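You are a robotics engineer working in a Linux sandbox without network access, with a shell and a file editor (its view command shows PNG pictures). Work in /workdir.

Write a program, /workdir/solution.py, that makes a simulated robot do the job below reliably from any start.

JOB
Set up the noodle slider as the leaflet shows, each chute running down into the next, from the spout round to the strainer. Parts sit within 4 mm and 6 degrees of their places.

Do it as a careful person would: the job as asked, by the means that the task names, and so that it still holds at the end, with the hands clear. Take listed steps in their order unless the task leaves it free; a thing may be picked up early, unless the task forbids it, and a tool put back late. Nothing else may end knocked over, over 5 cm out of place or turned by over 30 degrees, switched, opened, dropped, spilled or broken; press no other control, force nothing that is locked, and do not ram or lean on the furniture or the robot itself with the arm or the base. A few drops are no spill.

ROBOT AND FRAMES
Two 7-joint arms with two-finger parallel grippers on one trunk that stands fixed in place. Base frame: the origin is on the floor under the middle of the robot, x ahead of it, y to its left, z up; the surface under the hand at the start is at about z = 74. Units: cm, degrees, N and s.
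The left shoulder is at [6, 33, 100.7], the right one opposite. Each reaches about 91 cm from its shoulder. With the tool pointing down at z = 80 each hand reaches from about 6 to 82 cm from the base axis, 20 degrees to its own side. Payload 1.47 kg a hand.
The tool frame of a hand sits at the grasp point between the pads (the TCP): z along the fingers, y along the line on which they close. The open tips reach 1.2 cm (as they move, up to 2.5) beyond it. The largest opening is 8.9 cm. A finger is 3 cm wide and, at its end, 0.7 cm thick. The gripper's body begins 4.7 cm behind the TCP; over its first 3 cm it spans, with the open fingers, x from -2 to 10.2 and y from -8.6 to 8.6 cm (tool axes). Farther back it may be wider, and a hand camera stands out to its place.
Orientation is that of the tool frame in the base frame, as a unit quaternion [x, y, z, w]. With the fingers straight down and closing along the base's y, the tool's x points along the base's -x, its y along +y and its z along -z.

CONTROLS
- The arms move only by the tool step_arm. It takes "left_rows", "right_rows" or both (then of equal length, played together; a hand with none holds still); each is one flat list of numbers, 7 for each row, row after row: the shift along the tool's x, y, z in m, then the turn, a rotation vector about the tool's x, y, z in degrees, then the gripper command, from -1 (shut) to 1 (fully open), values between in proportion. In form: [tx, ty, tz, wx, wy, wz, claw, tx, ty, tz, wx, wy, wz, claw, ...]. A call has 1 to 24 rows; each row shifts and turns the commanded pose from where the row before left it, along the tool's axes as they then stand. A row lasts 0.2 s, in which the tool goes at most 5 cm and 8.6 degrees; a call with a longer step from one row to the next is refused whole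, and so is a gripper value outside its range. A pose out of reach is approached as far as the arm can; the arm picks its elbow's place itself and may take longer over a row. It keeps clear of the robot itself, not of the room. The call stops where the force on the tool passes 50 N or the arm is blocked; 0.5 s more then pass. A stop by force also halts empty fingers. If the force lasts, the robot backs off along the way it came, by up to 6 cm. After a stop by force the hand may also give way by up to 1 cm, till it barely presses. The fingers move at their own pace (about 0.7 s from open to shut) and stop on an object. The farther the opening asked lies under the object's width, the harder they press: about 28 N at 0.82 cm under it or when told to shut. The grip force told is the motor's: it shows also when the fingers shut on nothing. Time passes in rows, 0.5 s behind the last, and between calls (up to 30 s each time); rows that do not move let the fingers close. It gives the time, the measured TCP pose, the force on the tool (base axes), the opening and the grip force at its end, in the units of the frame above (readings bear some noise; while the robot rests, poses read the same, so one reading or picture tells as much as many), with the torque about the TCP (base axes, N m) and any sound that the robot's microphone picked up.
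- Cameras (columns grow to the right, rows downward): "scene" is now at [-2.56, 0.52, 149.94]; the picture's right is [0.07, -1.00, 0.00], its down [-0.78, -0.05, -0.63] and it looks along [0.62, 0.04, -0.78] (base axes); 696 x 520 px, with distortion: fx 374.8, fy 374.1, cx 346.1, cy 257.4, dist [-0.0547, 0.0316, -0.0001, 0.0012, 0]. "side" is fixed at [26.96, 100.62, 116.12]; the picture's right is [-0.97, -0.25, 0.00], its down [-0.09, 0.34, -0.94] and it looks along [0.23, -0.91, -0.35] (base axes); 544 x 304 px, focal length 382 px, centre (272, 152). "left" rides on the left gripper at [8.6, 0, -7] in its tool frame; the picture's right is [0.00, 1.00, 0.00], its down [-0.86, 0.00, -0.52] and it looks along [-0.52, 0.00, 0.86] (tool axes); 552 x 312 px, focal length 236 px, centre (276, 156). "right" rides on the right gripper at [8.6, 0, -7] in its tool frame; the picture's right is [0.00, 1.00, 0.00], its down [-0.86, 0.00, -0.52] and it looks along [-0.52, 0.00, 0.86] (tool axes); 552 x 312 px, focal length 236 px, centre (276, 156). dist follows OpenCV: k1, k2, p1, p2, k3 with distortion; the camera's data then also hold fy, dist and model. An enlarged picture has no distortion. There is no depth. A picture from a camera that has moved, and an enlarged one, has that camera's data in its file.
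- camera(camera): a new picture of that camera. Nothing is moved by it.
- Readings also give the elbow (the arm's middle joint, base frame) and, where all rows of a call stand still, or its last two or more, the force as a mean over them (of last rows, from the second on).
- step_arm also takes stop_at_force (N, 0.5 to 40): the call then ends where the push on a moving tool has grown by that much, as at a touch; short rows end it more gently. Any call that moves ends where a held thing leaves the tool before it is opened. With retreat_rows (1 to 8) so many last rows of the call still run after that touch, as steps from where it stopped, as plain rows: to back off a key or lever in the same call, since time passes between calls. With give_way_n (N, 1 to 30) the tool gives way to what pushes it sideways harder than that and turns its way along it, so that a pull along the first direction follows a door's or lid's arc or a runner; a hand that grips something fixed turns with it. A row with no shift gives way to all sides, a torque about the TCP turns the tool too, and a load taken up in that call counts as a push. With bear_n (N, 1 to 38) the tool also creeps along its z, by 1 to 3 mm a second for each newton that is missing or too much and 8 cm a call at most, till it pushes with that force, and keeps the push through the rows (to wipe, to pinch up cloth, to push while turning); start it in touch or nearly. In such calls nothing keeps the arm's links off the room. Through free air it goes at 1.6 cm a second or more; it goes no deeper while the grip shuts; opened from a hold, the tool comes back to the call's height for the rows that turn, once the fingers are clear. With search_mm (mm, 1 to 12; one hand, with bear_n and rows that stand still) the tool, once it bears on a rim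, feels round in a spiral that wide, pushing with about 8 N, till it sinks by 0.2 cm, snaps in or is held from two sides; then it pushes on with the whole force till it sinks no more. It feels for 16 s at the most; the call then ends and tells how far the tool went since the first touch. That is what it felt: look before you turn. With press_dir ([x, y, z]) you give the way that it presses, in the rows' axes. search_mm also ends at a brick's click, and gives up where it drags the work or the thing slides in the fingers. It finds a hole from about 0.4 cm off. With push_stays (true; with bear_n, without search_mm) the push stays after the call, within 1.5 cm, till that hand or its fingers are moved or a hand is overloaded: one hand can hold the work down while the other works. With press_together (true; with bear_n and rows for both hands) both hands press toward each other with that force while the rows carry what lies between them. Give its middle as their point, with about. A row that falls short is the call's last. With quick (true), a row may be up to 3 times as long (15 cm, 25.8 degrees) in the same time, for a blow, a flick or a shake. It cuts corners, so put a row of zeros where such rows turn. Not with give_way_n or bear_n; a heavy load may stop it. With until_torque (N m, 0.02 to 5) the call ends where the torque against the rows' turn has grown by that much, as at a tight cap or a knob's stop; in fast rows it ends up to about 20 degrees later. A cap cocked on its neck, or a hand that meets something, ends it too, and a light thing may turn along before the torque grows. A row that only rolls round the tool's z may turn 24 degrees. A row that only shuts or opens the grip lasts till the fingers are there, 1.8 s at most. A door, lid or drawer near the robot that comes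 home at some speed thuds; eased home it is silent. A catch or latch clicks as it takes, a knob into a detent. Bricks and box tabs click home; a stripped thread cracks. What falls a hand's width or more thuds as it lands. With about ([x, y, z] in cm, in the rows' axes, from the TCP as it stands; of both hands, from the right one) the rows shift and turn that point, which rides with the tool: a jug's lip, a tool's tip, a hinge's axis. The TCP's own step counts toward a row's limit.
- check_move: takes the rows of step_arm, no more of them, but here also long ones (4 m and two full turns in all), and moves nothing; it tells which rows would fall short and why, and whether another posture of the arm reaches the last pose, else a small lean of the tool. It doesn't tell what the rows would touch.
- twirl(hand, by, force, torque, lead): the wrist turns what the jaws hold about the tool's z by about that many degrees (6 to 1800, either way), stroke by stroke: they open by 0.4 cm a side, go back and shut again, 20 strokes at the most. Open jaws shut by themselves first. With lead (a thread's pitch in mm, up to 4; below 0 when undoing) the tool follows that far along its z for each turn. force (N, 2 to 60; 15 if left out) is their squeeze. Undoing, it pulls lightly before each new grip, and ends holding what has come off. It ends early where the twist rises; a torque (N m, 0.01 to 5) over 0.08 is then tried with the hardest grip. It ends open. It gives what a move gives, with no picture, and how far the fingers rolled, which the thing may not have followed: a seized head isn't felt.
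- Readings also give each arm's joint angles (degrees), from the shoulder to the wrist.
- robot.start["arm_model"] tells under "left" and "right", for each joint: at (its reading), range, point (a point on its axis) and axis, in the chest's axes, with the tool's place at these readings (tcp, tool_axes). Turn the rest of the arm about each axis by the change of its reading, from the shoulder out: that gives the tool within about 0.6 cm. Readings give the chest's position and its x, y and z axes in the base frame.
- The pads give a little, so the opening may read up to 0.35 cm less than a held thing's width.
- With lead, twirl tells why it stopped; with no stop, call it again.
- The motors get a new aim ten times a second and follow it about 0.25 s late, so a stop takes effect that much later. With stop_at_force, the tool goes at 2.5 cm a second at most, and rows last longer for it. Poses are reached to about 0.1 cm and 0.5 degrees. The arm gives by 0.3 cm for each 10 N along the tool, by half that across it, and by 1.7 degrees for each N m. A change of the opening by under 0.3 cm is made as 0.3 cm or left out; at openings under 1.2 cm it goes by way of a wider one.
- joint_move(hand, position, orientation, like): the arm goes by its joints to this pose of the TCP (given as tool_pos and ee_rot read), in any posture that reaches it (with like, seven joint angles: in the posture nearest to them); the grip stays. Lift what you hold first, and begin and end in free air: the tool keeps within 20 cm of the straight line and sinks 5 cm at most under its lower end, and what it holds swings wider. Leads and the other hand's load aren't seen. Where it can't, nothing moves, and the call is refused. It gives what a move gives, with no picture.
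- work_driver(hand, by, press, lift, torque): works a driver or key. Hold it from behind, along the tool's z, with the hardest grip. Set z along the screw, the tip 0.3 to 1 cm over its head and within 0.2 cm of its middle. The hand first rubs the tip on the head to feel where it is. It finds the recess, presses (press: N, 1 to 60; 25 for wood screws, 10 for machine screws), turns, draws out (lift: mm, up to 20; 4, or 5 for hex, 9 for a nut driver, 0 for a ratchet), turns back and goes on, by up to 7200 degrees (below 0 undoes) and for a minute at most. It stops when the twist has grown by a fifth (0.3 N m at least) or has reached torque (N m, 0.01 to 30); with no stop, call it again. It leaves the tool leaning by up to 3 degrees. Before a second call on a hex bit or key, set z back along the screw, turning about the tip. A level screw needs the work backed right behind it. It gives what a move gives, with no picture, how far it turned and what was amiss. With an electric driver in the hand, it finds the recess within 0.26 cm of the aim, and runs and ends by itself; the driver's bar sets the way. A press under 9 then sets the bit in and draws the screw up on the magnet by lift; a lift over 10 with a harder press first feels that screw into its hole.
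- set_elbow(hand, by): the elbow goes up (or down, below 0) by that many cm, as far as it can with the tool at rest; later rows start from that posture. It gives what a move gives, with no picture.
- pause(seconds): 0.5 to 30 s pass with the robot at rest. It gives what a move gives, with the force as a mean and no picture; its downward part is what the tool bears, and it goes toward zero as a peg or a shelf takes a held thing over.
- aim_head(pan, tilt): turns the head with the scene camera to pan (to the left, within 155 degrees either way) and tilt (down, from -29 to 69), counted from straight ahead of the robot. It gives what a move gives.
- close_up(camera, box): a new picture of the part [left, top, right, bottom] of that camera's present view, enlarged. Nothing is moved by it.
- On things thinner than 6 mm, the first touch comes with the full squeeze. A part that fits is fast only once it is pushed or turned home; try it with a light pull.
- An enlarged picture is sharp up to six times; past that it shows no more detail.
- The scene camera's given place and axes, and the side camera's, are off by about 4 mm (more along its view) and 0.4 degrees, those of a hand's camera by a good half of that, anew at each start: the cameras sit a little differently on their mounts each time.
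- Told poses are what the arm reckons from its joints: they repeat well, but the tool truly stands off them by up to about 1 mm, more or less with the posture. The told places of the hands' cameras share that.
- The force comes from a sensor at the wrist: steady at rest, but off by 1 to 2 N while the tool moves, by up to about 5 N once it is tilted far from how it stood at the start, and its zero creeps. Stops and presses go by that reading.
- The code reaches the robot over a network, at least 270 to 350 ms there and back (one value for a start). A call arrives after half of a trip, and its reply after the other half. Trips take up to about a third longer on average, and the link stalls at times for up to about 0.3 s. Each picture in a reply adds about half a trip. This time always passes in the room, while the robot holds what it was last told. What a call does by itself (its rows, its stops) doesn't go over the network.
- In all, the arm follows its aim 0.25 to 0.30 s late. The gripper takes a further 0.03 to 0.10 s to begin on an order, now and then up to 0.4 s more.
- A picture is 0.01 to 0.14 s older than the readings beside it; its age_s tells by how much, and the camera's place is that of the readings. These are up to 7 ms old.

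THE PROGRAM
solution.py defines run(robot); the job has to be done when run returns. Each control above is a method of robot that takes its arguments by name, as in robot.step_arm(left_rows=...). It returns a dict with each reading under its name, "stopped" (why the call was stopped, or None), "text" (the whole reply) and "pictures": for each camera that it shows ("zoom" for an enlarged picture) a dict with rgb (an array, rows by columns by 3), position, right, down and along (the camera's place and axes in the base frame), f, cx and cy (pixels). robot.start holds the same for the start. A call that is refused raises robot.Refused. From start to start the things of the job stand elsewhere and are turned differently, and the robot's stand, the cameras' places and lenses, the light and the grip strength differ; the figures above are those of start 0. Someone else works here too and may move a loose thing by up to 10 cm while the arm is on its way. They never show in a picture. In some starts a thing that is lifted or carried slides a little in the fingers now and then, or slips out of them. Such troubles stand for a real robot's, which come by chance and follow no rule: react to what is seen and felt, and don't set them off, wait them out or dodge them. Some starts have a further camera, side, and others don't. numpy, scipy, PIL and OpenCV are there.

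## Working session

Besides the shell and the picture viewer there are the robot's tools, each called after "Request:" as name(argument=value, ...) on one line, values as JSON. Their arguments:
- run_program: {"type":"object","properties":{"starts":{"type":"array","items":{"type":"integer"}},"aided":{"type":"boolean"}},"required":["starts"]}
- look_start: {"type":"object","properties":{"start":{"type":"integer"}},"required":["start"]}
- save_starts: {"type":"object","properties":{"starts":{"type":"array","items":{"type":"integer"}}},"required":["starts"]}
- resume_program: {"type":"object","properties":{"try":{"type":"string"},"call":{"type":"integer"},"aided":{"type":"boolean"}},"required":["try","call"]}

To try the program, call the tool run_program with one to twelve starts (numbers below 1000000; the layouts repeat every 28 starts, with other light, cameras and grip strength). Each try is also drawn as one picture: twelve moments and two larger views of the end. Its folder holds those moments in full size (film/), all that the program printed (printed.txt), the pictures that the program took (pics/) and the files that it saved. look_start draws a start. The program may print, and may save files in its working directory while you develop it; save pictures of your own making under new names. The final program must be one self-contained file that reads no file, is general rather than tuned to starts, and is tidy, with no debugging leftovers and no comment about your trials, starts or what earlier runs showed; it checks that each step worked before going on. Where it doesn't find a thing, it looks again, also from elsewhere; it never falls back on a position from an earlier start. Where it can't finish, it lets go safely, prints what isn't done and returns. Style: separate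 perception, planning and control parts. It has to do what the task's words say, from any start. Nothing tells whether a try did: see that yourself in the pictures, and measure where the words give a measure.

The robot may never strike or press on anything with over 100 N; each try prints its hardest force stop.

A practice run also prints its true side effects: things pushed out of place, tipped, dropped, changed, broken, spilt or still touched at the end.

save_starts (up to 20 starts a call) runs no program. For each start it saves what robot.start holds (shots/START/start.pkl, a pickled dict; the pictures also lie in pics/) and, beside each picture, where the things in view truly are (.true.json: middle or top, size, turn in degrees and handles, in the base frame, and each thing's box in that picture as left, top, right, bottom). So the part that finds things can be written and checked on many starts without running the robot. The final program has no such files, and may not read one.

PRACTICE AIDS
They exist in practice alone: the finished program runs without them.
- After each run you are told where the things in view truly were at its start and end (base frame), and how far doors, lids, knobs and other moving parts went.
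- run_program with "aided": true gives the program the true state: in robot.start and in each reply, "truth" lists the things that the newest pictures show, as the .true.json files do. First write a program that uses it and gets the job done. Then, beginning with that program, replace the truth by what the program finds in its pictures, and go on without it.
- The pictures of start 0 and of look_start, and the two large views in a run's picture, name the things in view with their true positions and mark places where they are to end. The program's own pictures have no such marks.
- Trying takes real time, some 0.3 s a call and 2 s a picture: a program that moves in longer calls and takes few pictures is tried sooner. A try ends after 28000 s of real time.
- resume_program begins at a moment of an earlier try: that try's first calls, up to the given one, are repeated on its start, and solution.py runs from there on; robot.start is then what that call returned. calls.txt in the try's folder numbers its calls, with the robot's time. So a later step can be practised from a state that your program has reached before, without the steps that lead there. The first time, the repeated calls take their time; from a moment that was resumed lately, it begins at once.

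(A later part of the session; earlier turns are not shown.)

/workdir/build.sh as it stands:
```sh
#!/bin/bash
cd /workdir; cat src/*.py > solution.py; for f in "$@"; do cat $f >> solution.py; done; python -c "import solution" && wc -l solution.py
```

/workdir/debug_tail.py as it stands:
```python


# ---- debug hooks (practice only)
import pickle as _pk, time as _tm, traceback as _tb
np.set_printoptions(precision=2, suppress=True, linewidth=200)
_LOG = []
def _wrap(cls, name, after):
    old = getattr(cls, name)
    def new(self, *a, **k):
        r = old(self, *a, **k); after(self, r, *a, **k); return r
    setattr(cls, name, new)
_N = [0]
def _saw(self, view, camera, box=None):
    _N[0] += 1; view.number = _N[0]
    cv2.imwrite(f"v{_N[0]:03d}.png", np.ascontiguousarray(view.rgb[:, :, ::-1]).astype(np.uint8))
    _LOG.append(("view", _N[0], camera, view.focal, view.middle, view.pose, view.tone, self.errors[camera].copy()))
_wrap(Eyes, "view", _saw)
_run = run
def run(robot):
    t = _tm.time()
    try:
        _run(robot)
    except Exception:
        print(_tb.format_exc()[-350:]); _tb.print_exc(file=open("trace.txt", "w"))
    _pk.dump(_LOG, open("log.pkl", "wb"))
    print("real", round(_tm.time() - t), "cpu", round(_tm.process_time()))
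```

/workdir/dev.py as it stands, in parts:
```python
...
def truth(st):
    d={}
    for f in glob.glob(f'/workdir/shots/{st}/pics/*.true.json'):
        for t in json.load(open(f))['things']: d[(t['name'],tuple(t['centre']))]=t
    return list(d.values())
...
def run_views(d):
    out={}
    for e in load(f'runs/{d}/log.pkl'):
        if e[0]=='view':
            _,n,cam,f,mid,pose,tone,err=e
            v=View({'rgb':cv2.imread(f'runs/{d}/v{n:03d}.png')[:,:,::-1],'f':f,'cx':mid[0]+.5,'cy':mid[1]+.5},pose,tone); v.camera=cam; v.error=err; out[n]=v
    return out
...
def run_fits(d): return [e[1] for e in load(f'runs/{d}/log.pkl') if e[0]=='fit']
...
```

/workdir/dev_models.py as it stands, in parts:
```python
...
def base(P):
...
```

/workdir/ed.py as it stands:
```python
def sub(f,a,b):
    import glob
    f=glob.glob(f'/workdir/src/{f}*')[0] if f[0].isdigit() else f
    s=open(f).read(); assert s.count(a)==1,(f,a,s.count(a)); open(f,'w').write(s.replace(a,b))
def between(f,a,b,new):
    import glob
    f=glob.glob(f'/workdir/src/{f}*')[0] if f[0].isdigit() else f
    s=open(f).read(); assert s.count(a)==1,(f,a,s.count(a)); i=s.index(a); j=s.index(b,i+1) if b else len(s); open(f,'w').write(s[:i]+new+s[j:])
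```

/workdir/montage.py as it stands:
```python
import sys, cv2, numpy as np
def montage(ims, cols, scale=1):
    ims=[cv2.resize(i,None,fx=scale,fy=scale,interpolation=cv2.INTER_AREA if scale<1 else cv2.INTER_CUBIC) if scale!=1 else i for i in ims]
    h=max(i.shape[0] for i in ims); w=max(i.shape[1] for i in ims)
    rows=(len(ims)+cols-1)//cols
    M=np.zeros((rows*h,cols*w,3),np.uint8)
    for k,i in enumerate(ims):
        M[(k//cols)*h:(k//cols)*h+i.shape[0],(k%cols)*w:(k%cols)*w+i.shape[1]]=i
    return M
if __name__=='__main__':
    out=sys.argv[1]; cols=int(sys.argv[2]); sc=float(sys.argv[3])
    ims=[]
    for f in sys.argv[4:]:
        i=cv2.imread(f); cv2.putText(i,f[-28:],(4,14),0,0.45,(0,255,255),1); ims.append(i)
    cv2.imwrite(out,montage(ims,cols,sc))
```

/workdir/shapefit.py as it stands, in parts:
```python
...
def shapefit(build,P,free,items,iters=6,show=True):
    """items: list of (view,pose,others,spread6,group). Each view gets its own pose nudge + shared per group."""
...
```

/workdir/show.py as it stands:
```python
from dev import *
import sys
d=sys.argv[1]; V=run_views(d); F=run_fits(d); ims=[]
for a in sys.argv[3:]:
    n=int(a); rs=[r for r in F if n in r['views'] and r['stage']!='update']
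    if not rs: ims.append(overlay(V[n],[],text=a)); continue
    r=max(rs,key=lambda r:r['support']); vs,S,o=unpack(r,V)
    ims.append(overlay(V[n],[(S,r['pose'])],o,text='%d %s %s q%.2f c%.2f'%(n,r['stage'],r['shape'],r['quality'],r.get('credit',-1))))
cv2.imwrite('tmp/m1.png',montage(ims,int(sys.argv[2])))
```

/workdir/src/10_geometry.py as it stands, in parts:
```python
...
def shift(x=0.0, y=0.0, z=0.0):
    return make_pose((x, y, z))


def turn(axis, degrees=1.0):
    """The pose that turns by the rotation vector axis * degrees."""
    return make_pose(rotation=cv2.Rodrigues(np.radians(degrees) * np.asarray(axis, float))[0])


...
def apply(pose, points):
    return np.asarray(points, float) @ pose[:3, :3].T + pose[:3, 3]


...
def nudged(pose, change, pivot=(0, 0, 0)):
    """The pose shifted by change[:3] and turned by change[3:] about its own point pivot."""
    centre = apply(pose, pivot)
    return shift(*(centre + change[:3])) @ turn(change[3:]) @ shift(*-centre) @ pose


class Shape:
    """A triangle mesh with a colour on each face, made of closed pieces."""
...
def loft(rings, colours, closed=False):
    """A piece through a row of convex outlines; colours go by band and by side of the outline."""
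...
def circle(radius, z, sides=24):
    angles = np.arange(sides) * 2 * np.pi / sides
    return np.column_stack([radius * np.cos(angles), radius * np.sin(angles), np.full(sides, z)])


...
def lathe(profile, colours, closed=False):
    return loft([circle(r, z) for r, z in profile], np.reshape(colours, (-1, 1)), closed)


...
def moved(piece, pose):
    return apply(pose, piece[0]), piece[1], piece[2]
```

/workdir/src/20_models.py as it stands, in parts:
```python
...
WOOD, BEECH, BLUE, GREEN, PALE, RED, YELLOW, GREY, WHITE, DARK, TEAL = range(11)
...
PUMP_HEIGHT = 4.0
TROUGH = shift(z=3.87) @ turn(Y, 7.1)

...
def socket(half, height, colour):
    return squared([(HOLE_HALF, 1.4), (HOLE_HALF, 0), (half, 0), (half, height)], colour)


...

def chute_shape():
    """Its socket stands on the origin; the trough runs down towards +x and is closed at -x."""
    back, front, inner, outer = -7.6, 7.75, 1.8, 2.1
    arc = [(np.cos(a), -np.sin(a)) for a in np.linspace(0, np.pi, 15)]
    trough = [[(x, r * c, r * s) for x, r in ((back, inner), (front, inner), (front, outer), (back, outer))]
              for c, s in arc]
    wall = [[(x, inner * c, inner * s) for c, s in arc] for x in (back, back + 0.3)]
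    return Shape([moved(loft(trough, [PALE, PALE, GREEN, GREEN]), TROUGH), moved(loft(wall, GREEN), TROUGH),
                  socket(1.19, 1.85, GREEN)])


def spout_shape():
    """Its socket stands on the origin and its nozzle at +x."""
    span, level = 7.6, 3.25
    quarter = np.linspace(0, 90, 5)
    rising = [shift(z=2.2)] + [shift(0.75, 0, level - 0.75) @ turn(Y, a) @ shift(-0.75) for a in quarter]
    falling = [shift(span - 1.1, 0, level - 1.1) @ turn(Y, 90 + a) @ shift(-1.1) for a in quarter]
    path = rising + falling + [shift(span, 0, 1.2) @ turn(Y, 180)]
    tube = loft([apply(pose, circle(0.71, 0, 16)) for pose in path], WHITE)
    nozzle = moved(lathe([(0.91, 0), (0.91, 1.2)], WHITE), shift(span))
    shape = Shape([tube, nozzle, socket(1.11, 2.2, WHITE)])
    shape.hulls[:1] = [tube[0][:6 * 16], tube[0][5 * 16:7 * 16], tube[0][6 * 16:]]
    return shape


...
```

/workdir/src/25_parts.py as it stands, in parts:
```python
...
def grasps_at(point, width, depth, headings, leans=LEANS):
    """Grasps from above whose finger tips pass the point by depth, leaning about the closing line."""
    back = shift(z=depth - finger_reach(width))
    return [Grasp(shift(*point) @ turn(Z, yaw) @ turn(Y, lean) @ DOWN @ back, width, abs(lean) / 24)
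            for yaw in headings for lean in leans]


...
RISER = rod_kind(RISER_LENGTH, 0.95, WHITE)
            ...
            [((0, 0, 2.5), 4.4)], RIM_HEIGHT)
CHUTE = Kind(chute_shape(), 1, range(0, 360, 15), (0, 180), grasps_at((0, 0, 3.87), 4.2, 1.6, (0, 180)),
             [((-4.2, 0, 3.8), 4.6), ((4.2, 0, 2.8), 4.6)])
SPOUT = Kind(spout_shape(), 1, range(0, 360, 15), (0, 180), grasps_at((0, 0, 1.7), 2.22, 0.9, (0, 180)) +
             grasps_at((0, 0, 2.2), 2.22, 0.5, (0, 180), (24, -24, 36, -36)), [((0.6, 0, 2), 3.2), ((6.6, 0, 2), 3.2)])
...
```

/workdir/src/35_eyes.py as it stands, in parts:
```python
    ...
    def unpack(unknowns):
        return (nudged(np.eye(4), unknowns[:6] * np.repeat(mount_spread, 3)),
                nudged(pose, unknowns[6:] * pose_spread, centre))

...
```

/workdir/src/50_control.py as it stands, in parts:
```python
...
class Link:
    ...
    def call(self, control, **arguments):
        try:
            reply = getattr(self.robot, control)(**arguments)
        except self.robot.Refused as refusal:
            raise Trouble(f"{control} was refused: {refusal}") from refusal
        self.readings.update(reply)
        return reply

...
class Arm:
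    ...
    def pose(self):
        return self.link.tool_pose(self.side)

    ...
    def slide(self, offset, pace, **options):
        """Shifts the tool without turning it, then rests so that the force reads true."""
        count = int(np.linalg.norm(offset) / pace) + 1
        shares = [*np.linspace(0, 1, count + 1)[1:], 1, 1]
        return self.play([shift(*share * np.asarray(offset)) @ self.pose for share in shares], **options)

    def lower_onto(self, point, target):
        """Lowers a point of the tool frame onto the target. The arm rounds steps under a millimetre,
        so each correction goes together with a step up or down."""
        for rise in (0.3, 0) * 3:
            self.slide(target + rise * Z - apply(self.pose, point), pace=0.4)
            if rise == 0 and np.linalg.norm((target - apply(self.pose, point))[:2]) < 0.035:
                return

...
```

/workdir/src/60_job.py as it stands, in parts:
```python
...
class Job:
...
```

View /workdir/tmp/m1.png

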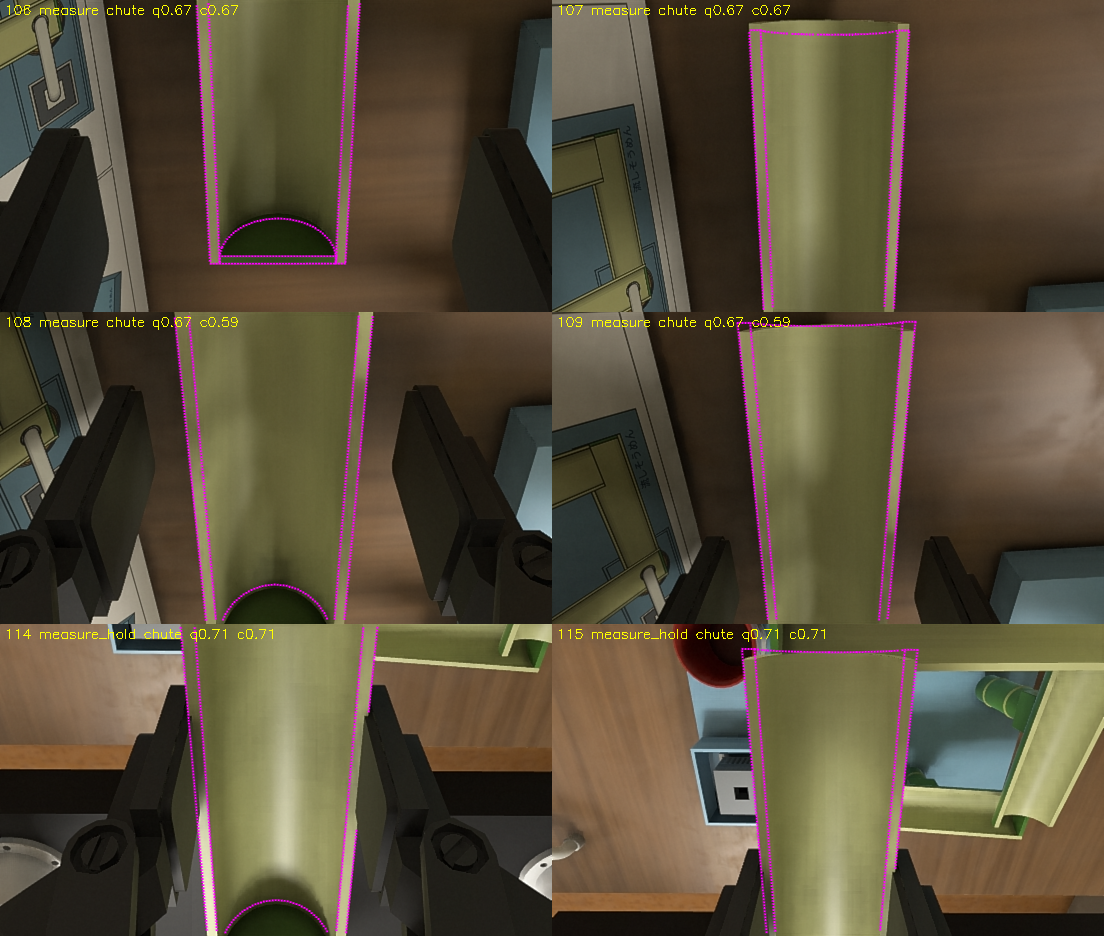

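```bash
cd /workdir && python show.py 017_start0 4 70 71 72 73 82 83 84 85 94 95 96 97 2>&1 | tail -3; cat shapefit.py; python -c "
from dev import *
for t in truth(0):
    if 'chute' in t['name'] or 'leaf' in t['name'] or 'spout' in t['name']: print({k:v for k,v in t.items() if k!='box'})
"
```

```text
from dev import *
def shapefit(build,P,free,items,iters=6,show=True):
    """items: list of (view,pose,others,spread6,group). Each view gets its own pose nudge + shared per group."""
    P=dict(P); items=[list(i) for i in items]
    groups=sorted({i[4] for i in items}); nv=len(items); npar=len(free)
    x=np.zeros(npar+6*len(groups)+6*nv); P0=dict(P)
    def state(x):
        Q={**P0,**{k:P0[k]+x[j] for j,k in enumerate(free)}}
        return Q
    def pose_of(x,k,S):
        g=groups.index(items[k][4]); a=x[npar+6*g:][:6]+x[npar+6*len(groups)+6*k:][:6]
        return nudged(items[k][1],a,c0)
    c0=build(**P0).centre
    sig=np.r_[[0.3]*npar,np.concatenate([next(i[3] for i in items if i[4]==g) for g in groups]),np.tile([.04,.04,.04,.05,.05,.05],nv)]
    for it in range(iters):
        S=build(**state(x)); Sd=[build(**state(x+1e-3*np.eye(len(x))[j])) for j in range(npar)]
        A=[];B=[];W=[]
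        for k,(v,_,others,_,g) in enumerate(items):
            T=pose_of(x,k,S); pts,nrm,sides=visible_edges(v,S,T,others,most=900)
            a,b=S.corners[S.edges[:,0]],S.corners[S.edges[:,1]]
            t=np.clip(np.einsum('nej,ej->ne',pts[:,None]-a,b-a)/np.sum((b-a)**2,1),0,1)
            e=np.linalg.norm(a+t[...,None]*(b-a)-pts[:,None],axis=2).argmin(1); t=t[np.arange(len(e)),e][:,None]
            pix=v.project(apply(T,pts)); J=np.zeros((len(pts),len(x)))
            for j in range(npar):
                q=Sd[j].corners[S.edges[e,0]]*(1-t)+Sd[j].corners[S.edges[e,1]]*t
                J[:,j]=np.sum((v.project(apply(T,q))-pix)*nrm,1)*1e3
            gi=groups.index(g)
            for j in range(6):
                d=np.zeros(len(x)); d[npar+6*gi+j]=1e-3
                J[:,npar+6*gi+j]=J[:,npar+6*len(groups)+6*k+j]=np.sum((v.project(apply(pose_of(x+d,k,S),pts))-pix)*nrm,1)*1e3
            off,w=edge_candidates(v,pix,nrm,sides,6 if it<3 else 3)
            A.append(J);B.append(off);W.append(w)
        A,B,W=map(np.concatenate,(A,B,W)); dx=np.zeros(len(x))
        for width in np.geomspace(3 if it<3 else 1.2,0.8,6):
            pull=W*np.exp(-.5*((B-(A@dx)[:,None])/width)**2); pull/=(pull.sum(1)+.06)[:,None]; pull*=0.25/width**2
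            H=A.T@(pull.sum(1)[:,None]*A)+np.diag(sig**-2.); dx=np.linalg.solve(H,A.T@(pull*B).sum(1)-x/sig**2)
        x+=dx
    C=np.sqrt(np.diag(np.linalg.inv(H))); Q=state(x); S=build(**Q)
    print(' '.join('%s=%.3f±%.3f'%(k,Q[k],C[j]) for j,k in enumerate(free)),'| groups',x[npar:npar+6*len(groups)].reshape(-1,6).round(2).tolist())
    if show: cv2.imwrite('tmp/m1.png',montage([overlay(i[0],[(S,pose_of(x,k,S))],i[2]) for k,i in enumerate(items)][:9],3 if nv>4 else 2,0.85 if nv>4 else 1))
    return Q
L0=nudged(np.eye(4),np.array([.07,.21,.19,.14,-.21,-.11])); R0=nudged(np.eye(4),np.array([.01,.05,.05,.15,.09,.05]))
def bowl(colour):
    def b(foot,waist,rim,height,wall,floor):
        n=48
        return Shape([loft([circle(r,z,n) for r,z in [(foot,0),(foot,waist),(rim,height),(rim-wall,height),(foot-wall,waist),(foot-wall,floor)]],colour)])
    return b
if __name__=='__main__':
    import sys
    V=run_views('011_start0'); D='runs/008_start0/'
    sp=np.array([.3,.3,.05,.05,.05,.01])
    if sys.argv[1]=='cup':
        T=shift(52.3,25,74)
        items=[(v,T,[],sp,0) for v in [V[19],V[20]]+[mkview(D+f'cup{k}.pkl',L0) for k in range(3)]]
        shapefit(bowl(RED),dict(foot=2.15,waist=1.,rim=2.8,height=5.5,wall=.22,floor=.3),['foot','waist','rim','height','wall'],items)
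    else:
        T=shift(52.9,52.9,74)
        items=[(v,T,[],sp,0) for v in [mkview(D+f'str{k}.pkl',L0) for k in range(3)]]
        shapefit(bowl(YELLOW),dict(foot=2.15,waist=1.2,rim=2.8,height=3.2,wall=.22,floor=.3),['foot','waist','rim','height','wall','floor'],items)
{'name': 'noodle chute', 'centre': [34.5, -12.0, 76.4], 'size': [15.4, 4.2, 4.8], 'yaw': 83.0, 'tilt': 0, 'foot_top_z': [74.0, 78.8]}
{'name': 'noodle chute', 'centre': [40.3, -30.0, 76.4], 'size': [15.4, 4.2, 4.8], 'yaw': -123.0, 'tilt': 0, 'foot_top_z': [74.0, 78.8]}
{'name': 'noodle chute', 'centre': [52.7, -25.5, 76.4], 'size': [15.4, 4.2, 4.8], 'yaw': 93.0, 'tilt': 0, 'foot_top_z': [74.0, 78.8]}
{'name': 'noodle chute', 'centre': [68.7, -17.2, 76.4], 'size': [15.4, 4.2, 4.8], 'yaw': -95.0, 'tilt': 0, 'foot_top_z': [74.0, 78.8]}
{'name': 'water spout', 'centre': [36.3, 35.9, 76.1], 'size': [9.6, 2.2, 4.1], 'yaw': -113.0, 'tilt': 0, 'foot_top_z': [74.0, 78.1]}
```

View /workdir/tmp/m1.png

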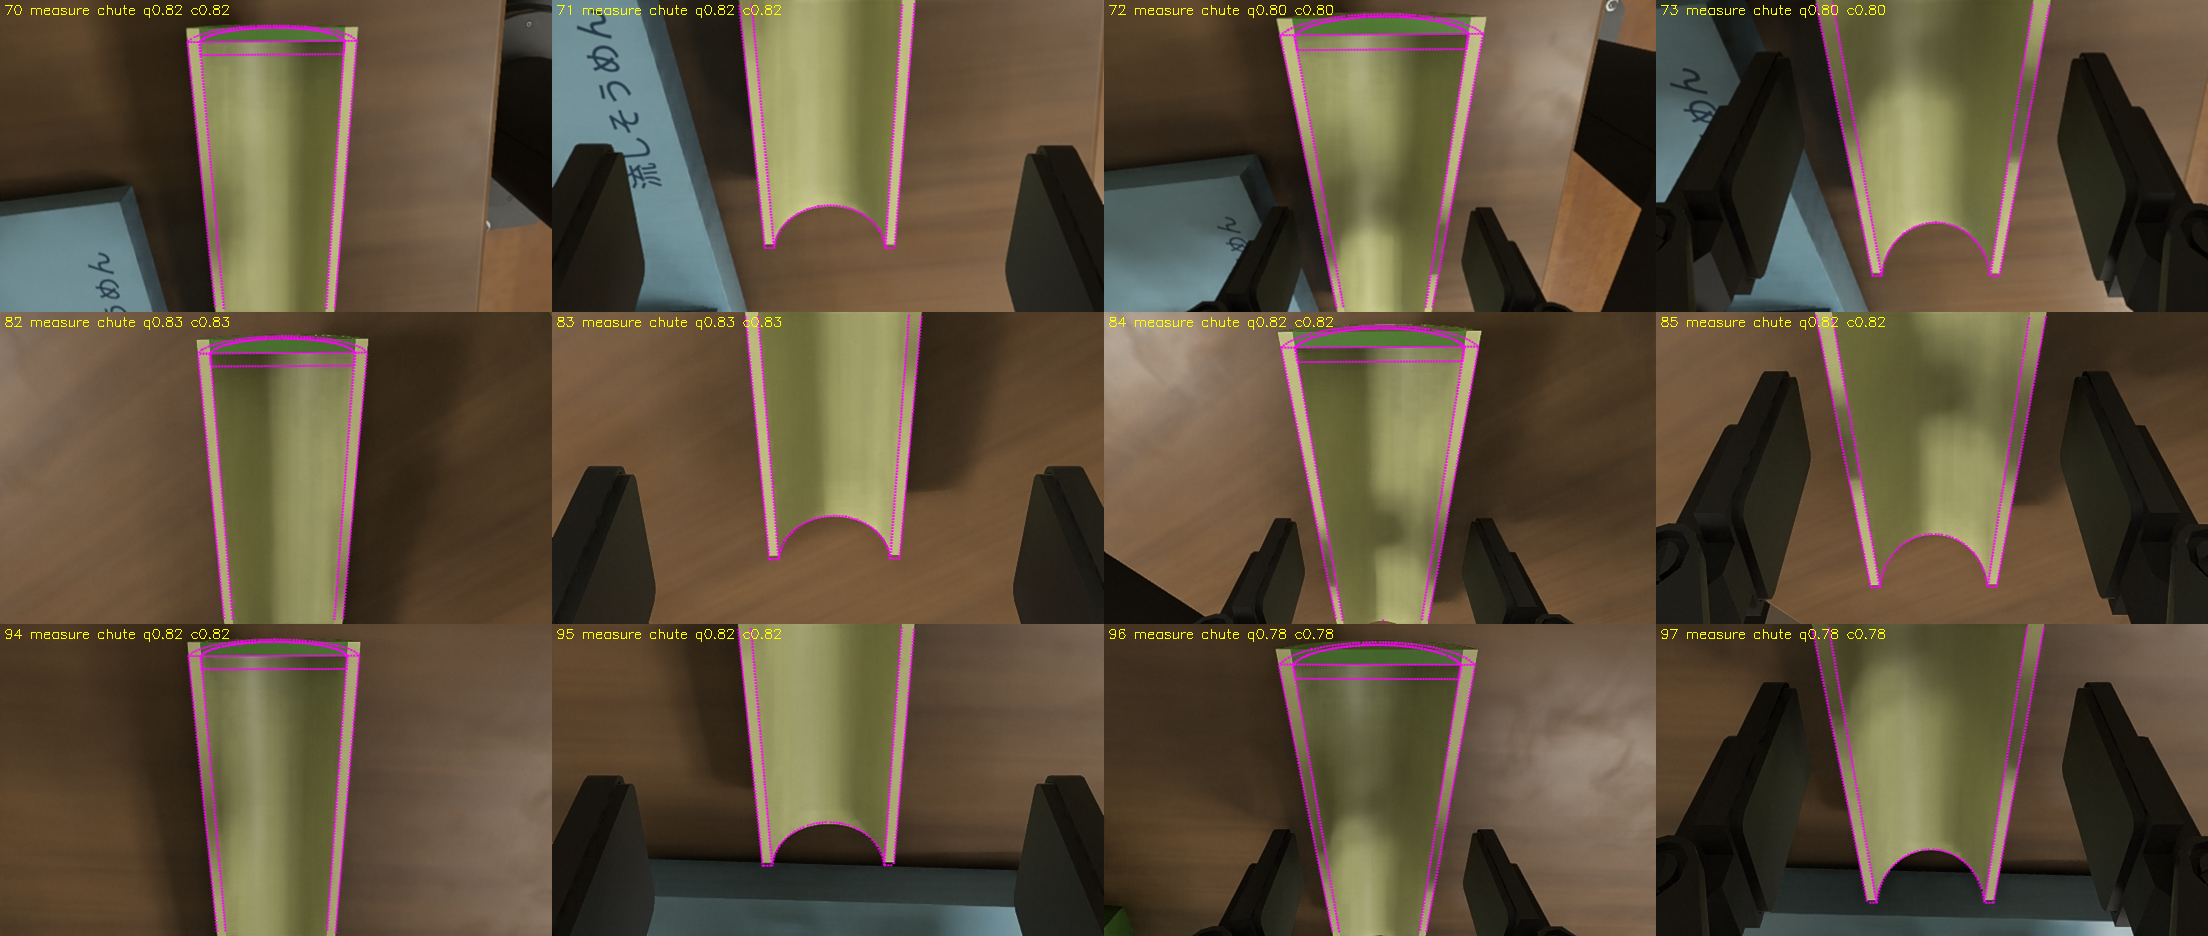

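```bash
cd /workdir && cat > t7.py <<'E'
from shapefit import *
V=run_views('017_start0'); F=run_fits('017_start0')
def chute(back,front,level,slope,inner,outer,wall,bs,fs,half,height,deep,wtop):
    arc=[(np.cos(a),-np.sin(a)) for a in np.linspace(0,np.pi,21)]
    def p(x,sh,r,c,s):
        x=x+sh*r*s
        return (x,r*c,level-slope*x+deep*r*s)
    trough=[[p(x,sh,r,c,s) for x,sh,r in ((back,bs,inner),(front,fs,inner),(front,fs,outer),(back,bs,outer))] for c,s in arc]
    w=[[np.array(p(x,bs,inner,c,s))+(0,0,wtop*(1+s)) for c,s in arc] for x in (back,back+wall)]
    return Shape([loft(trough,[PALE,GREEN,GREEN,GREEN]),loft(w,GREEN),socket(half,height,GREEN)])
items=[]
def last(n): return max([r for r in F if n in r['views'] and r['stage']!='update'],key=lambda r:r['support'])
sp=np.array([.3,.3,.06,.2,.2,.5])
for g,ns in enumerate([(70,71,72,73),(82,83,84,85),(94,95,96,97),(106,107,108,109)]):
    T=last(ns[0])['pose']
    for n in ns:
        vs,S,o=unpack(last(n),V); items.append((V[n],T,o,sp,g))
P=dict(back=-7.7,front=7.7,level=3.85,slope=.125,inner=1.8,outer=2.1,wall=.3,bs=0,fs=0,half=1.19,height=1.85,deep=1.0,wtop=0)
Q=shapefit(chute,P,['front','level','slope','inner','outer','wall','bs','fs','deep','wtop'],[items[k] for k in (0,1,2,3,12,13,14,15,4,5,6,7,8,9,10,11)],iters=8)
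E
python t7.py
```

```text
front=7.722±0.051 level=3.844±0.043 slope=0.126±0.002 inner=1.801±0.005 outer=2.106±0.006 wall=0.302±0.003 bs=-0.082±0.003 fs=0.007±0.005 deep=0.981±0.007 wtop=-0.067±0.014 | groups [[-0.02, -0.16, -0.0, -0.05, 0.0, -0.03], [0.07, 0.13, -0.0, 0.08, -0.04, -0.03], [0.01, -0.15, 0.01, 0.21, 0.03, -0.02], [-0.01, -0.09, -0.0, 0.04, -0.01, -0.0]]
```

View /workdir/tmp/m1.png

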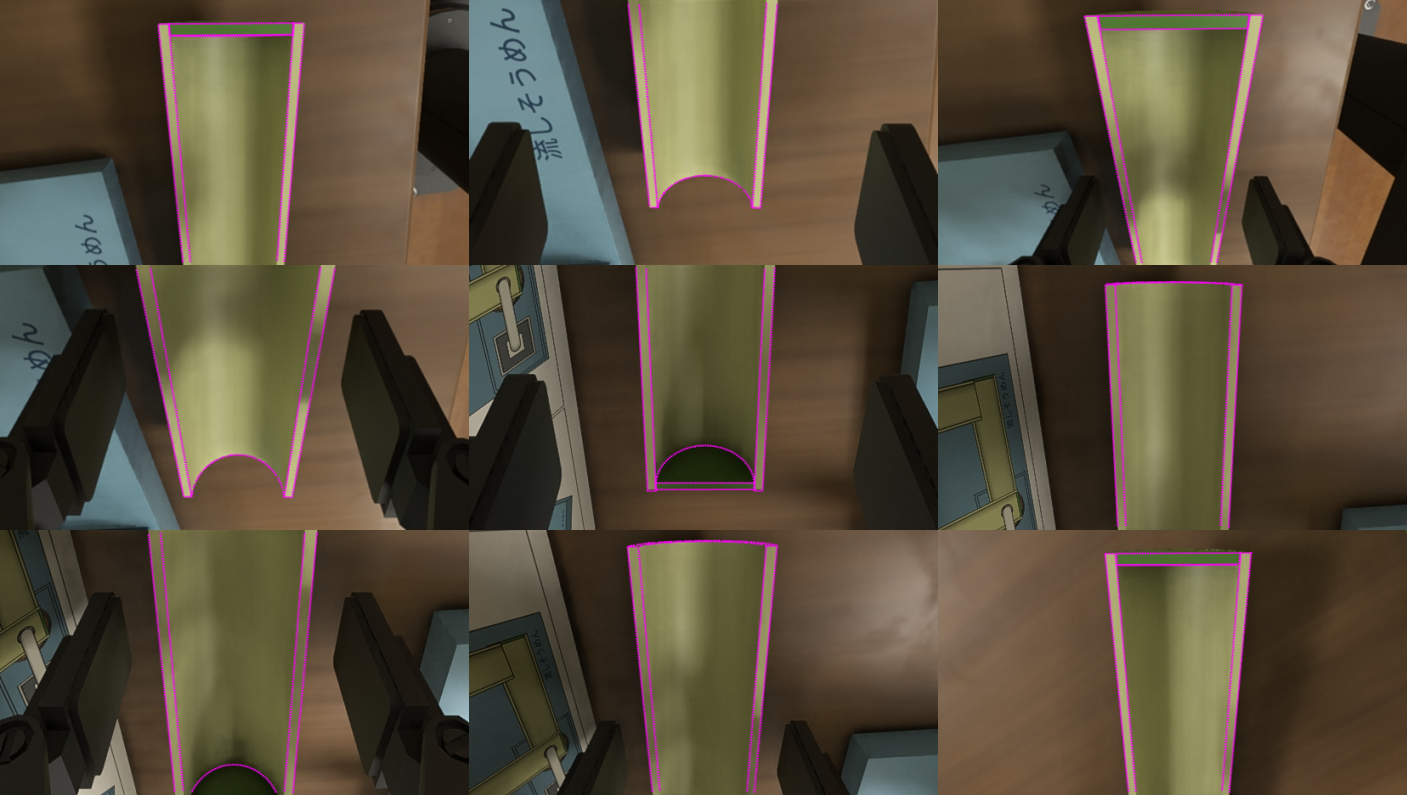

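```bash
cd /workdir && cat > t7.py <<'E'
from shapefit import *
V=run_views('017_start0'); F=run_fits('017_start0')
def chute(back,front,level,slope,inner,outer,w0,w1,ws,bs,fs,half,height,deep,wtop,sx):
    arc=[(np.cos(a),-np.sin(a)) for a in np.linspace(0,np.pi,21)]
    def p(x,sh,r,c,s):
        x=x+sh*r*s
        return (x,r*c,level-slope*x+deep*r*s)
    trough=[[p(x,sh,r,c,s) for x,sh,r in ((back,bs,inner),(front,fs,inner),(front,fs,outer),(back,bs,outer))] for c,s in arc]
    w=[[np.array(p(x,sh,inner,c,s))+(0,0,wtop*(1+s)) for c,s in arc] for x,sh in ((back+w0,bs),(back+w1,ws))]
    return Shape([loft(trough,[PALE,GREEN,GREEN,GREEN]),loft(w,GREEN),moved(socket(half,height,GREEN),shift(sx))])
items=[]
def last(n): return max([r for r in F if n in r['views'] and r['stage']!='update'],key=lambda r:r['support'])
sp=np.array([.3,.3,.06,.2,.2,.5])
for g,ns in enumerate([(70,71,72,73),(82,83,84,85),(94,95,96,97),(106,107,108,109)]):
    T=last(ns[0])['pose']
    for n in ns:
        vs,S,o=unpack(last(n),V); items.append((V[n],T,o,sp,g))
side=[]
for n in (138,139,144,145,132):
    vs,S,o=unpack(last(n),V)
    o=o+[(S,last(n)['pose'])]
    k=max([k for k in range(len(o)) if o[k][0] is CHUTE.shape],key=lambda k:o[k][1][2,3])
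    side.append((V[n],o[k][1],o[:k]+o[k+1:],np.array([.2,.2,.1,.5,.5,.5]),4))
P=dict(back=-7.7,front=7.7,level=3.85,slope=.125,inner=1.8,outer=2.1,w0=0.01,w1=.3,ws=-.08,bs=-.05,fs=0,half=1.19,height=1.85,deep=1.0,wtop=0,sx=0)
Q=shapefit(chute,P,['front','level','slope','inner','outer','w0','w1','ws','bs','fs','deep','wtop','sx','half'],side+[items[k] for k in (0,2,12,14,1,3,13,15,4,5,6,7,8,9,10,11)],iters=8)
E
python t7.py
```

```text
Traceback (most recent call last):
  File "/workdir/t7.py", line 25, in <module>
    Q=shapefit(chute,P,['front','level','slope','inner','outer','w0','w1','ws','bs','fs','deep','wtop','sx','half'],side+[items[k] for k in (0,2,12,14,1,3,13,15,4,5,6,7,8,9,10,11)],iters=8)
  File "/workdir/shapefit.py", line 31, in shapefit
    off,w=edge_candidates(v,pix,nrm,sides,6 if it<3 else 3)
          ~~~~~~~~~~~~~~~^^^^^^^^^^^^^^^^^^^^^^^^^^^^^^^^^^
  File "/workdir/src/30_perception.py", line 151, in edge_candidates
    profile += cv2.remap(view.rgb, grid[..., 0], grid[..., 1], cv2.INTER_CUBIC, None, cv2.BORDER_REPLICATE) / 3
               ~~~~~~~~~^^^^^^^^^^^^^^^^^^^^^^^^^^^^^^^^^^^^^^^^^^^^^^^^^^^^^^^^^^^^^^^^^^^^^^^^^^^^^^^^^^^
cv2.error: OpenCV(4.12.0) /io/opencv/modules/imgproc/src/imgwarp.cpp:1703: error: (-215:Assertion failed) !_map1.empty() in function 'remap'
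```

View /workdir/tmp/m1.png

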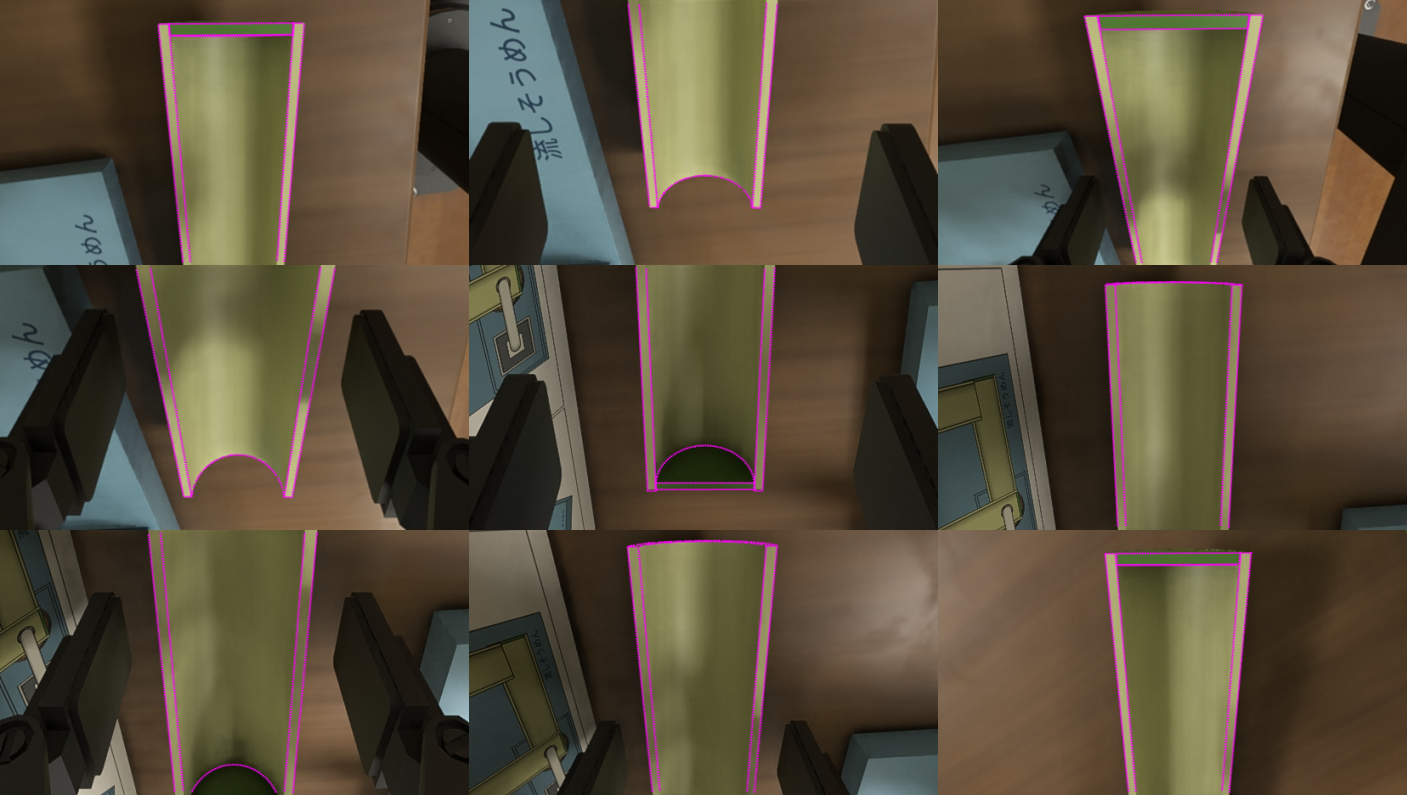

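```bash
cd /workdir && sed -i 's/(138,139,144,145,132)/(138,139,144,145)/' t7.py && python t7.py
```

```text
front=7.692±0.034 level=3.863±0.012 slope=0.125±0.002 inner=1.797±0.003 outer=2.103±0.004 w0=0.004±0.004 w1=0.309±0.004 ws=-0.004±0.007 bs=-0.104±0.005 fs=0.011±0.005 deep=0.971±0.004 wtop=-0.001±0.010 sx=0.018±0.020 half=1.192±0.007 | groups [[-0.02, -0.17, -0.0, -0.04, -0.01, -0.03], [0.07, 0.14, -0.0, 0.1, -0.04, -0.03], [0.01, -0.16, 0.01, 0.06, 0.01, -0.01], [-0.02, -0.17, -0.01, -0.06, -0.01, -0.0], [-0.1, 0.02, -0.12, -0.13, -0.24, 0.05]]
```

View /workdir/tmp/m1.png

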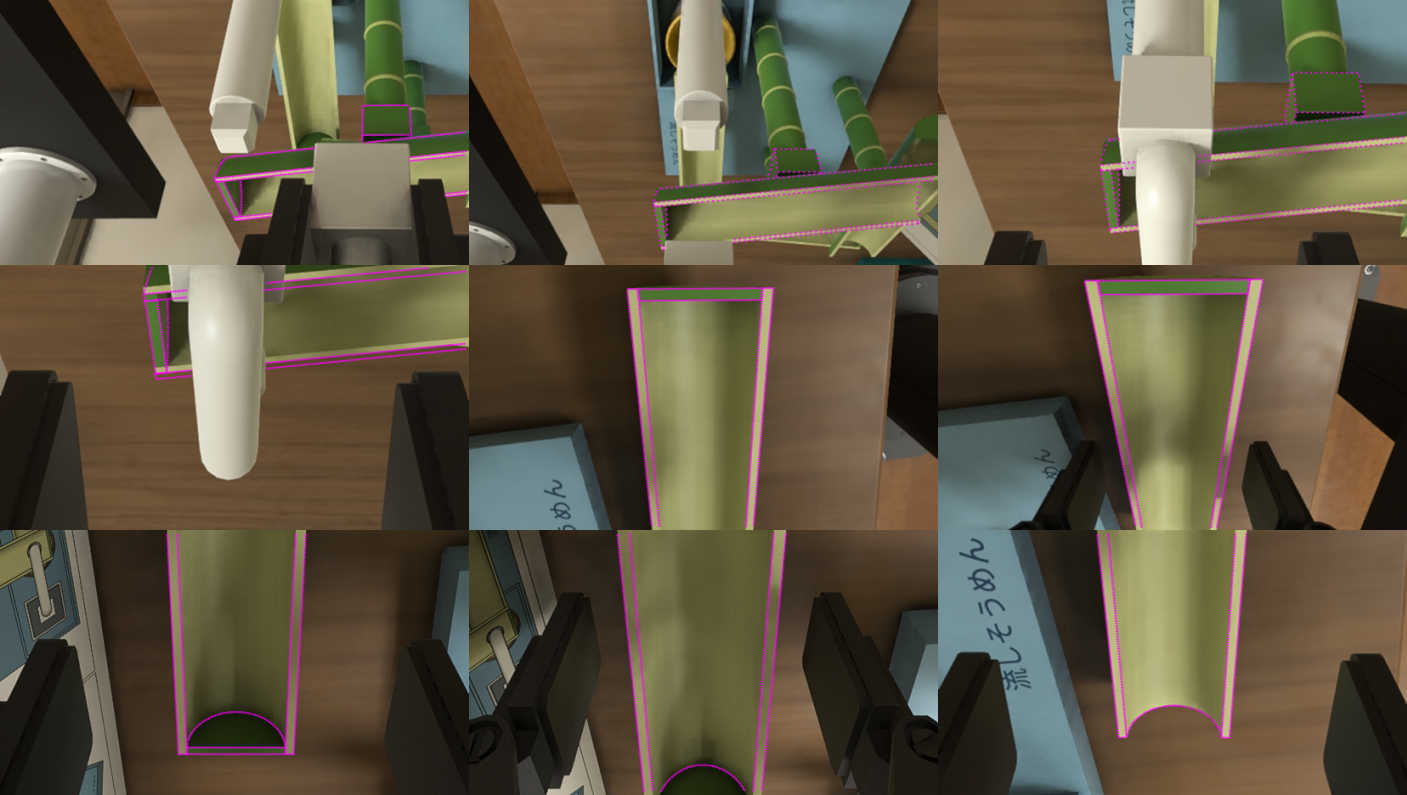

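```bash
cd /workdir && python - <<'E'
from ed import *
between('20','def chute_shape():','def spout_shape():','''def chute_shape():
    """Its socket stands on the origin; the trough runs down towards +x and is closed at -x."""
    end, inner, outer = 7.7, 1.8, 2.1

    def section(corners):
        return [[(x, r * np.cos(a), CHUTE_LEVEL - x / 8 - 0.975 * r * np.sin(a)) for x, r in corners]
                for a in np.linspace(0, np.pi, 15)]

    trough = loft(section([(-end, inner), (end, inner), (end, outer), (-end, outer)]), [PALE, GREEN, GREEN, GREEN])
    wall = loft(np.swapaxes(section([(-end, inner), (0.3 - end, inner)]), 0, 1), GREEN)
    return Shape([trough, wall, socket(1.19, 1.85, GREEN)])


''')
sub('20','TROUGH = shift(z=3.87) @ turn(Y, 7.1)','CHUTE_LEVEL = 3.86')
sub('25','grasps_at((0, 0, 3.87), 4.2, 1.6, (0, 180))','grasps_at((0, 0, CHUTE_LEVEL), 4.2, 1.6, (0, 180))')
E
cat ed.py; sed -n '/^def chute_shape/,/^def bowl/p' src/20_models.py | head -20
cat > t8.py <<'E'
from shapefit import *
V=run_views('017_start0'); F=run_fits('017_start0')
def last(n): return max([r for r in F if n in r['views'] and r['stage']!='update'],key=lambda r:r['support'])
def spout(span,level,r1,r2,tube,nr,nh,nz,half,height):
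    quarter = np.linspace(0, 90, 5)
    rising = [shift(z=height-.1)] + [shift(r1, 0, level - r1) @ turn(Y, a) @ shift(-r1) for a in quarter]
    falling = [shift(span - r2, 0, level - r2) @ turn(Y, 90 + a) @ shift(-r2) for a in quarter]
    path = rising + falling + [shift(span, 0, nh) @ turn(Y, 180)]
    t = loft([apply(pose, circle(tube, 0, 16)) for pose in path], WHITE)
    nozzle = moved(lathe([(nr, nz), (nr, nh)], WHITE), shift(span))
    return Shape([t, nozzle, socket(half, height, WHITE)])
items=[]
for g,ns,sp in [(0,(134,135,136,137),[.3,.3,.05,.3,.3,.5]),(1,(140,141),[.2,.2,.2,1,1,1]),(2,(144,145),[.5,.5,.3,3,3,1])]:
    T=last(ns[0])['pose']
    if g==2: T=shift(0.1,-.5,0)@T@turn(Y,4)
    for n in ns:
        vs,S,o=unpack(last(n),V); items.append((V[n],T,o,np.array(sp),g))
P=dict(span=7.6,level=3.35,r1=.8,r2=1.1,tube=.71,nr=.91,nh=1.2,nz=0,half=1.11,height=2.2)
Q=shapefit(spout,P,['span','level','r1','r2','tube','nr','nh','half','height'],items,iters=10)
E
python t8.py
```

```text
def sub(f,a,b):
    import glob
    f=glob.glob(f'/workdir/src/{f}*')[0] if f[0].isdigit() else f
    s=open(f).read(); assert s.count(a)==1,(f,a,s.count(a)); open(f,'w').write(s.replace(a,b))
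def between(f,a,b,new):
    import glob
    f=glob.glob(f'/workdir/src/{f}*')[0] if f[0].isdigit() else f
    s=open(f).read(); assert s.count(a)==1,(f,a,s.count(a)); i=s.index(a); j=s.index(b,i+1) if b else len(s); open(f,'w').write(s[:i]+new+s[j:])
def chute_shape():
    """Its socket stands on the origin; the trough runs down towards +x and is closed at -x."""
    end, inner, outer = 7.7, 1.8, 2.1

    def section(corners):
        return [[(x, r * np.cos(a), CHUTE_LEVEL - x / 8 - 0.975 * r * np.sin(a)) for x, r in corners]
                for a in np.linspace(0, np.pi, 15)]

    trough = loft(section([(-end, inner), (end, inner), (end, outer), (-end, outer)]), [PALE, GREEN, GREEN, GREEN])
    wall = loft(np.swapaxes(section([(-end, inner), (0.3 - end, inner)]), 0, 1), GREEN)
    return Shape([trough, wall, socket(1.19, 1.85, GREEN)])


def spout_shape():
    """Its socket stands on the origin and its nozzle at +x."""
    span, level = 7.6, 3.25
    quarter = np.linspace(0, 90, 5)
    rising = [shift(z=2.2)] + [shift(0.75, 0, level - 0.75) @ turn(Y, a) @ shift(-0.75) for a in quarter]
    falling = [shift(span - 1.1, 0, level - 1.1) @ turn(Y, 90 + a) @ shift(-1.1) for a in quarter]
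    path = rising + falling + [shift(span, 0, 1.2) @ turn(Y, 180)]
span=7.574±0.061 level=3.261±0.021 r1=0.571±0.106 r2=1.275±0.083 tube=0.712±0.003 nr=0.910±0.009 nh=1.115±0.033 half=1.118±0.005 height=2.187±0.010 | groups [[-0.03, -0.06, 0.01, -0.52, 0.17, 0.06], [-0.0, -0.09, -0.01, -0.36, 0.16, 0.01], [-0.09, -0.33, 0.09, -0.22, -0.65, -0.09]]
```

View /workdir/tmp/m1.png

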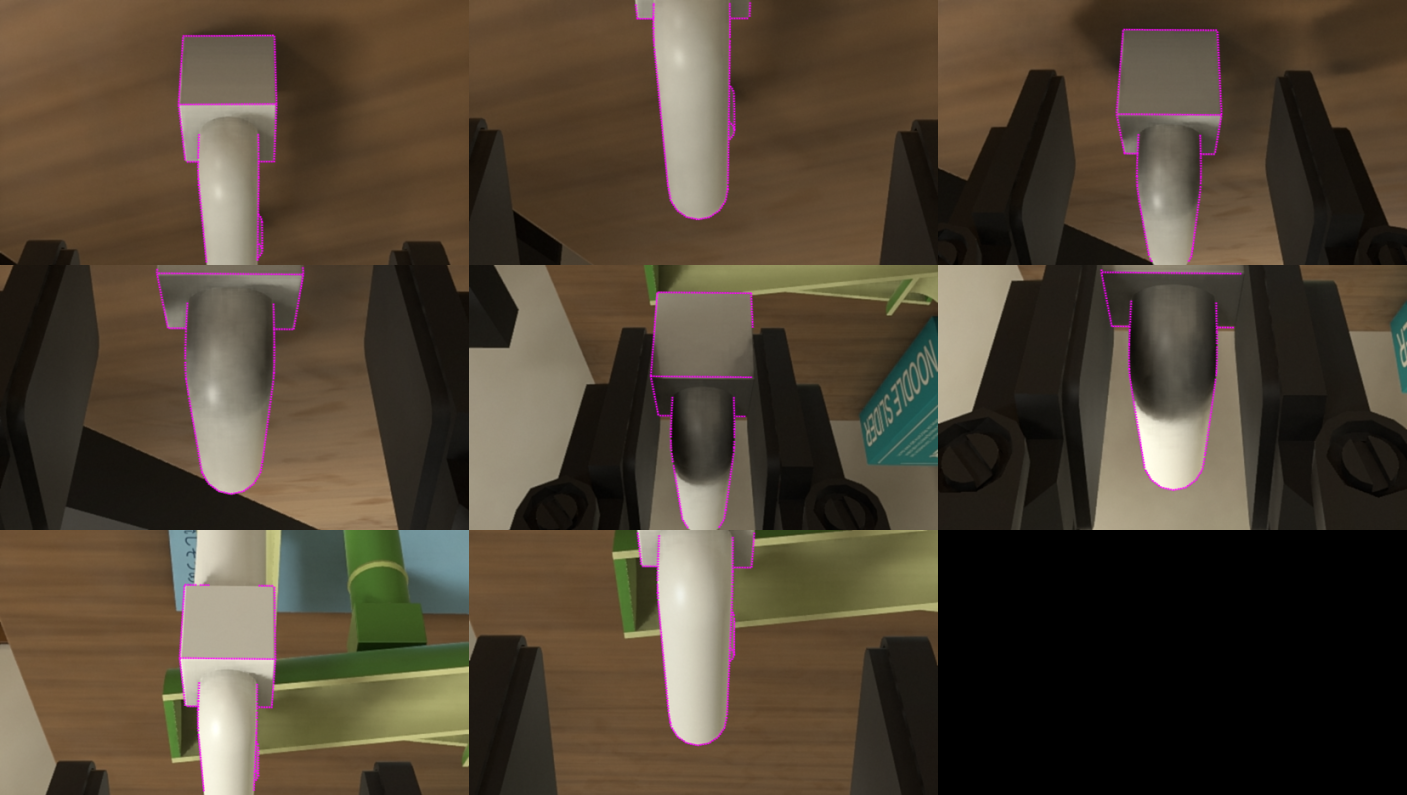

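```bash
cd /workdir && cat > exp2.py <<'E'

def _quick(self):
    self.eyes.errors["scene"]=nudged(np.eye(4),np.array([.08,.01,.1,.04,.14,.18]))
    self.eyes.errors["left"]=nudged(np.eye(4),np.array([.09,.23,.15,.1,-.25,-.09]))
    self.eyes.errors["right"]=nudged(np.eye(4),np.array([-.02,.04,.05,.16,.12,.02]))
    self.table=74.03
def _prep(self):
    _quick(self)
    self.base.pose=shift(50.34,.03,74.03)@turn(Z,-90.2)
    self.holder.pose=shift(63.8,32.2,74.03)@turn(Z,82)
    self.things[1].pose=shift(83.6,-55.2,74)@turn(Z,88)
    for s in self.steps[:-2]:
        t=next(t for t in self.things if t.kind is s.kind and t.pose is None); t.pose,t.step=self.base.pose@s.place,s
    for t in self.things:
        if t.kind is RISER: t.pose=shift(65.2,43,74.75)@turn(Z,82)
        if t.kind is SPOUT: t.pose=shift(36.3,35.9,74.03)@turn(Z,-113)@shift(-3.7)
Job.prepare=_prep
def _tr(self,tag):
    r=self.link.call("camera",camera="scene")
    print(tag,[(t["name"][:9],t["centre"],t["yaw"],t["tilt"]) for t in r["truth"] if any(k in t["name"] for k in("pump","riser","spout"))])
BIAS={"riser pipe":-0.2,"spout":0.1}
def _poke(self, arm, target, entry):
    foot = arm.hold[:3, 3]
    arm.lower_onto(foot, target + (entry + 0.25) * Z)
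    unloaded = arm.force
    def go(level, aside, most):
        r=arm.slide((target[2] + level - apply(arm.pose, foot)[2]) * Z + aside, pace=0.15, stop_at_force=most + 8)
        print(level, apply(arm.pose, foot) - target, arm.force - unloaded, arm.link.readings[arm.side + "_moment"], r, [l for l in arm.link.readings["text"].splitlines() if "ound" in l or "click" in l])
        return apply(arm.pose, foot)[2] - target[2]
    if go(entry-.35,0*X,6)>entry-.1:
        arm.slide(.9*Z,pace=.4); return False
    if arm.thing.name=="riser pipe" and FIRM:
        go(-0.8,0*X,32); go(0.6,0*X,20); _tr(self,"pulled")
    go(0.3,self.base.pose[:3,0]*BIAS[arm.thing.name],6)
    go(-0.15,0*X,20)
    return True
FIRM=True
Job.poke=_poke
_wrap(Job,"mount",lambda self,r,step:_tr(self,step.name))
E
./build.sh debug_tail.py dbg_a.py exp2.py
```

```text
1585 solution.py
```

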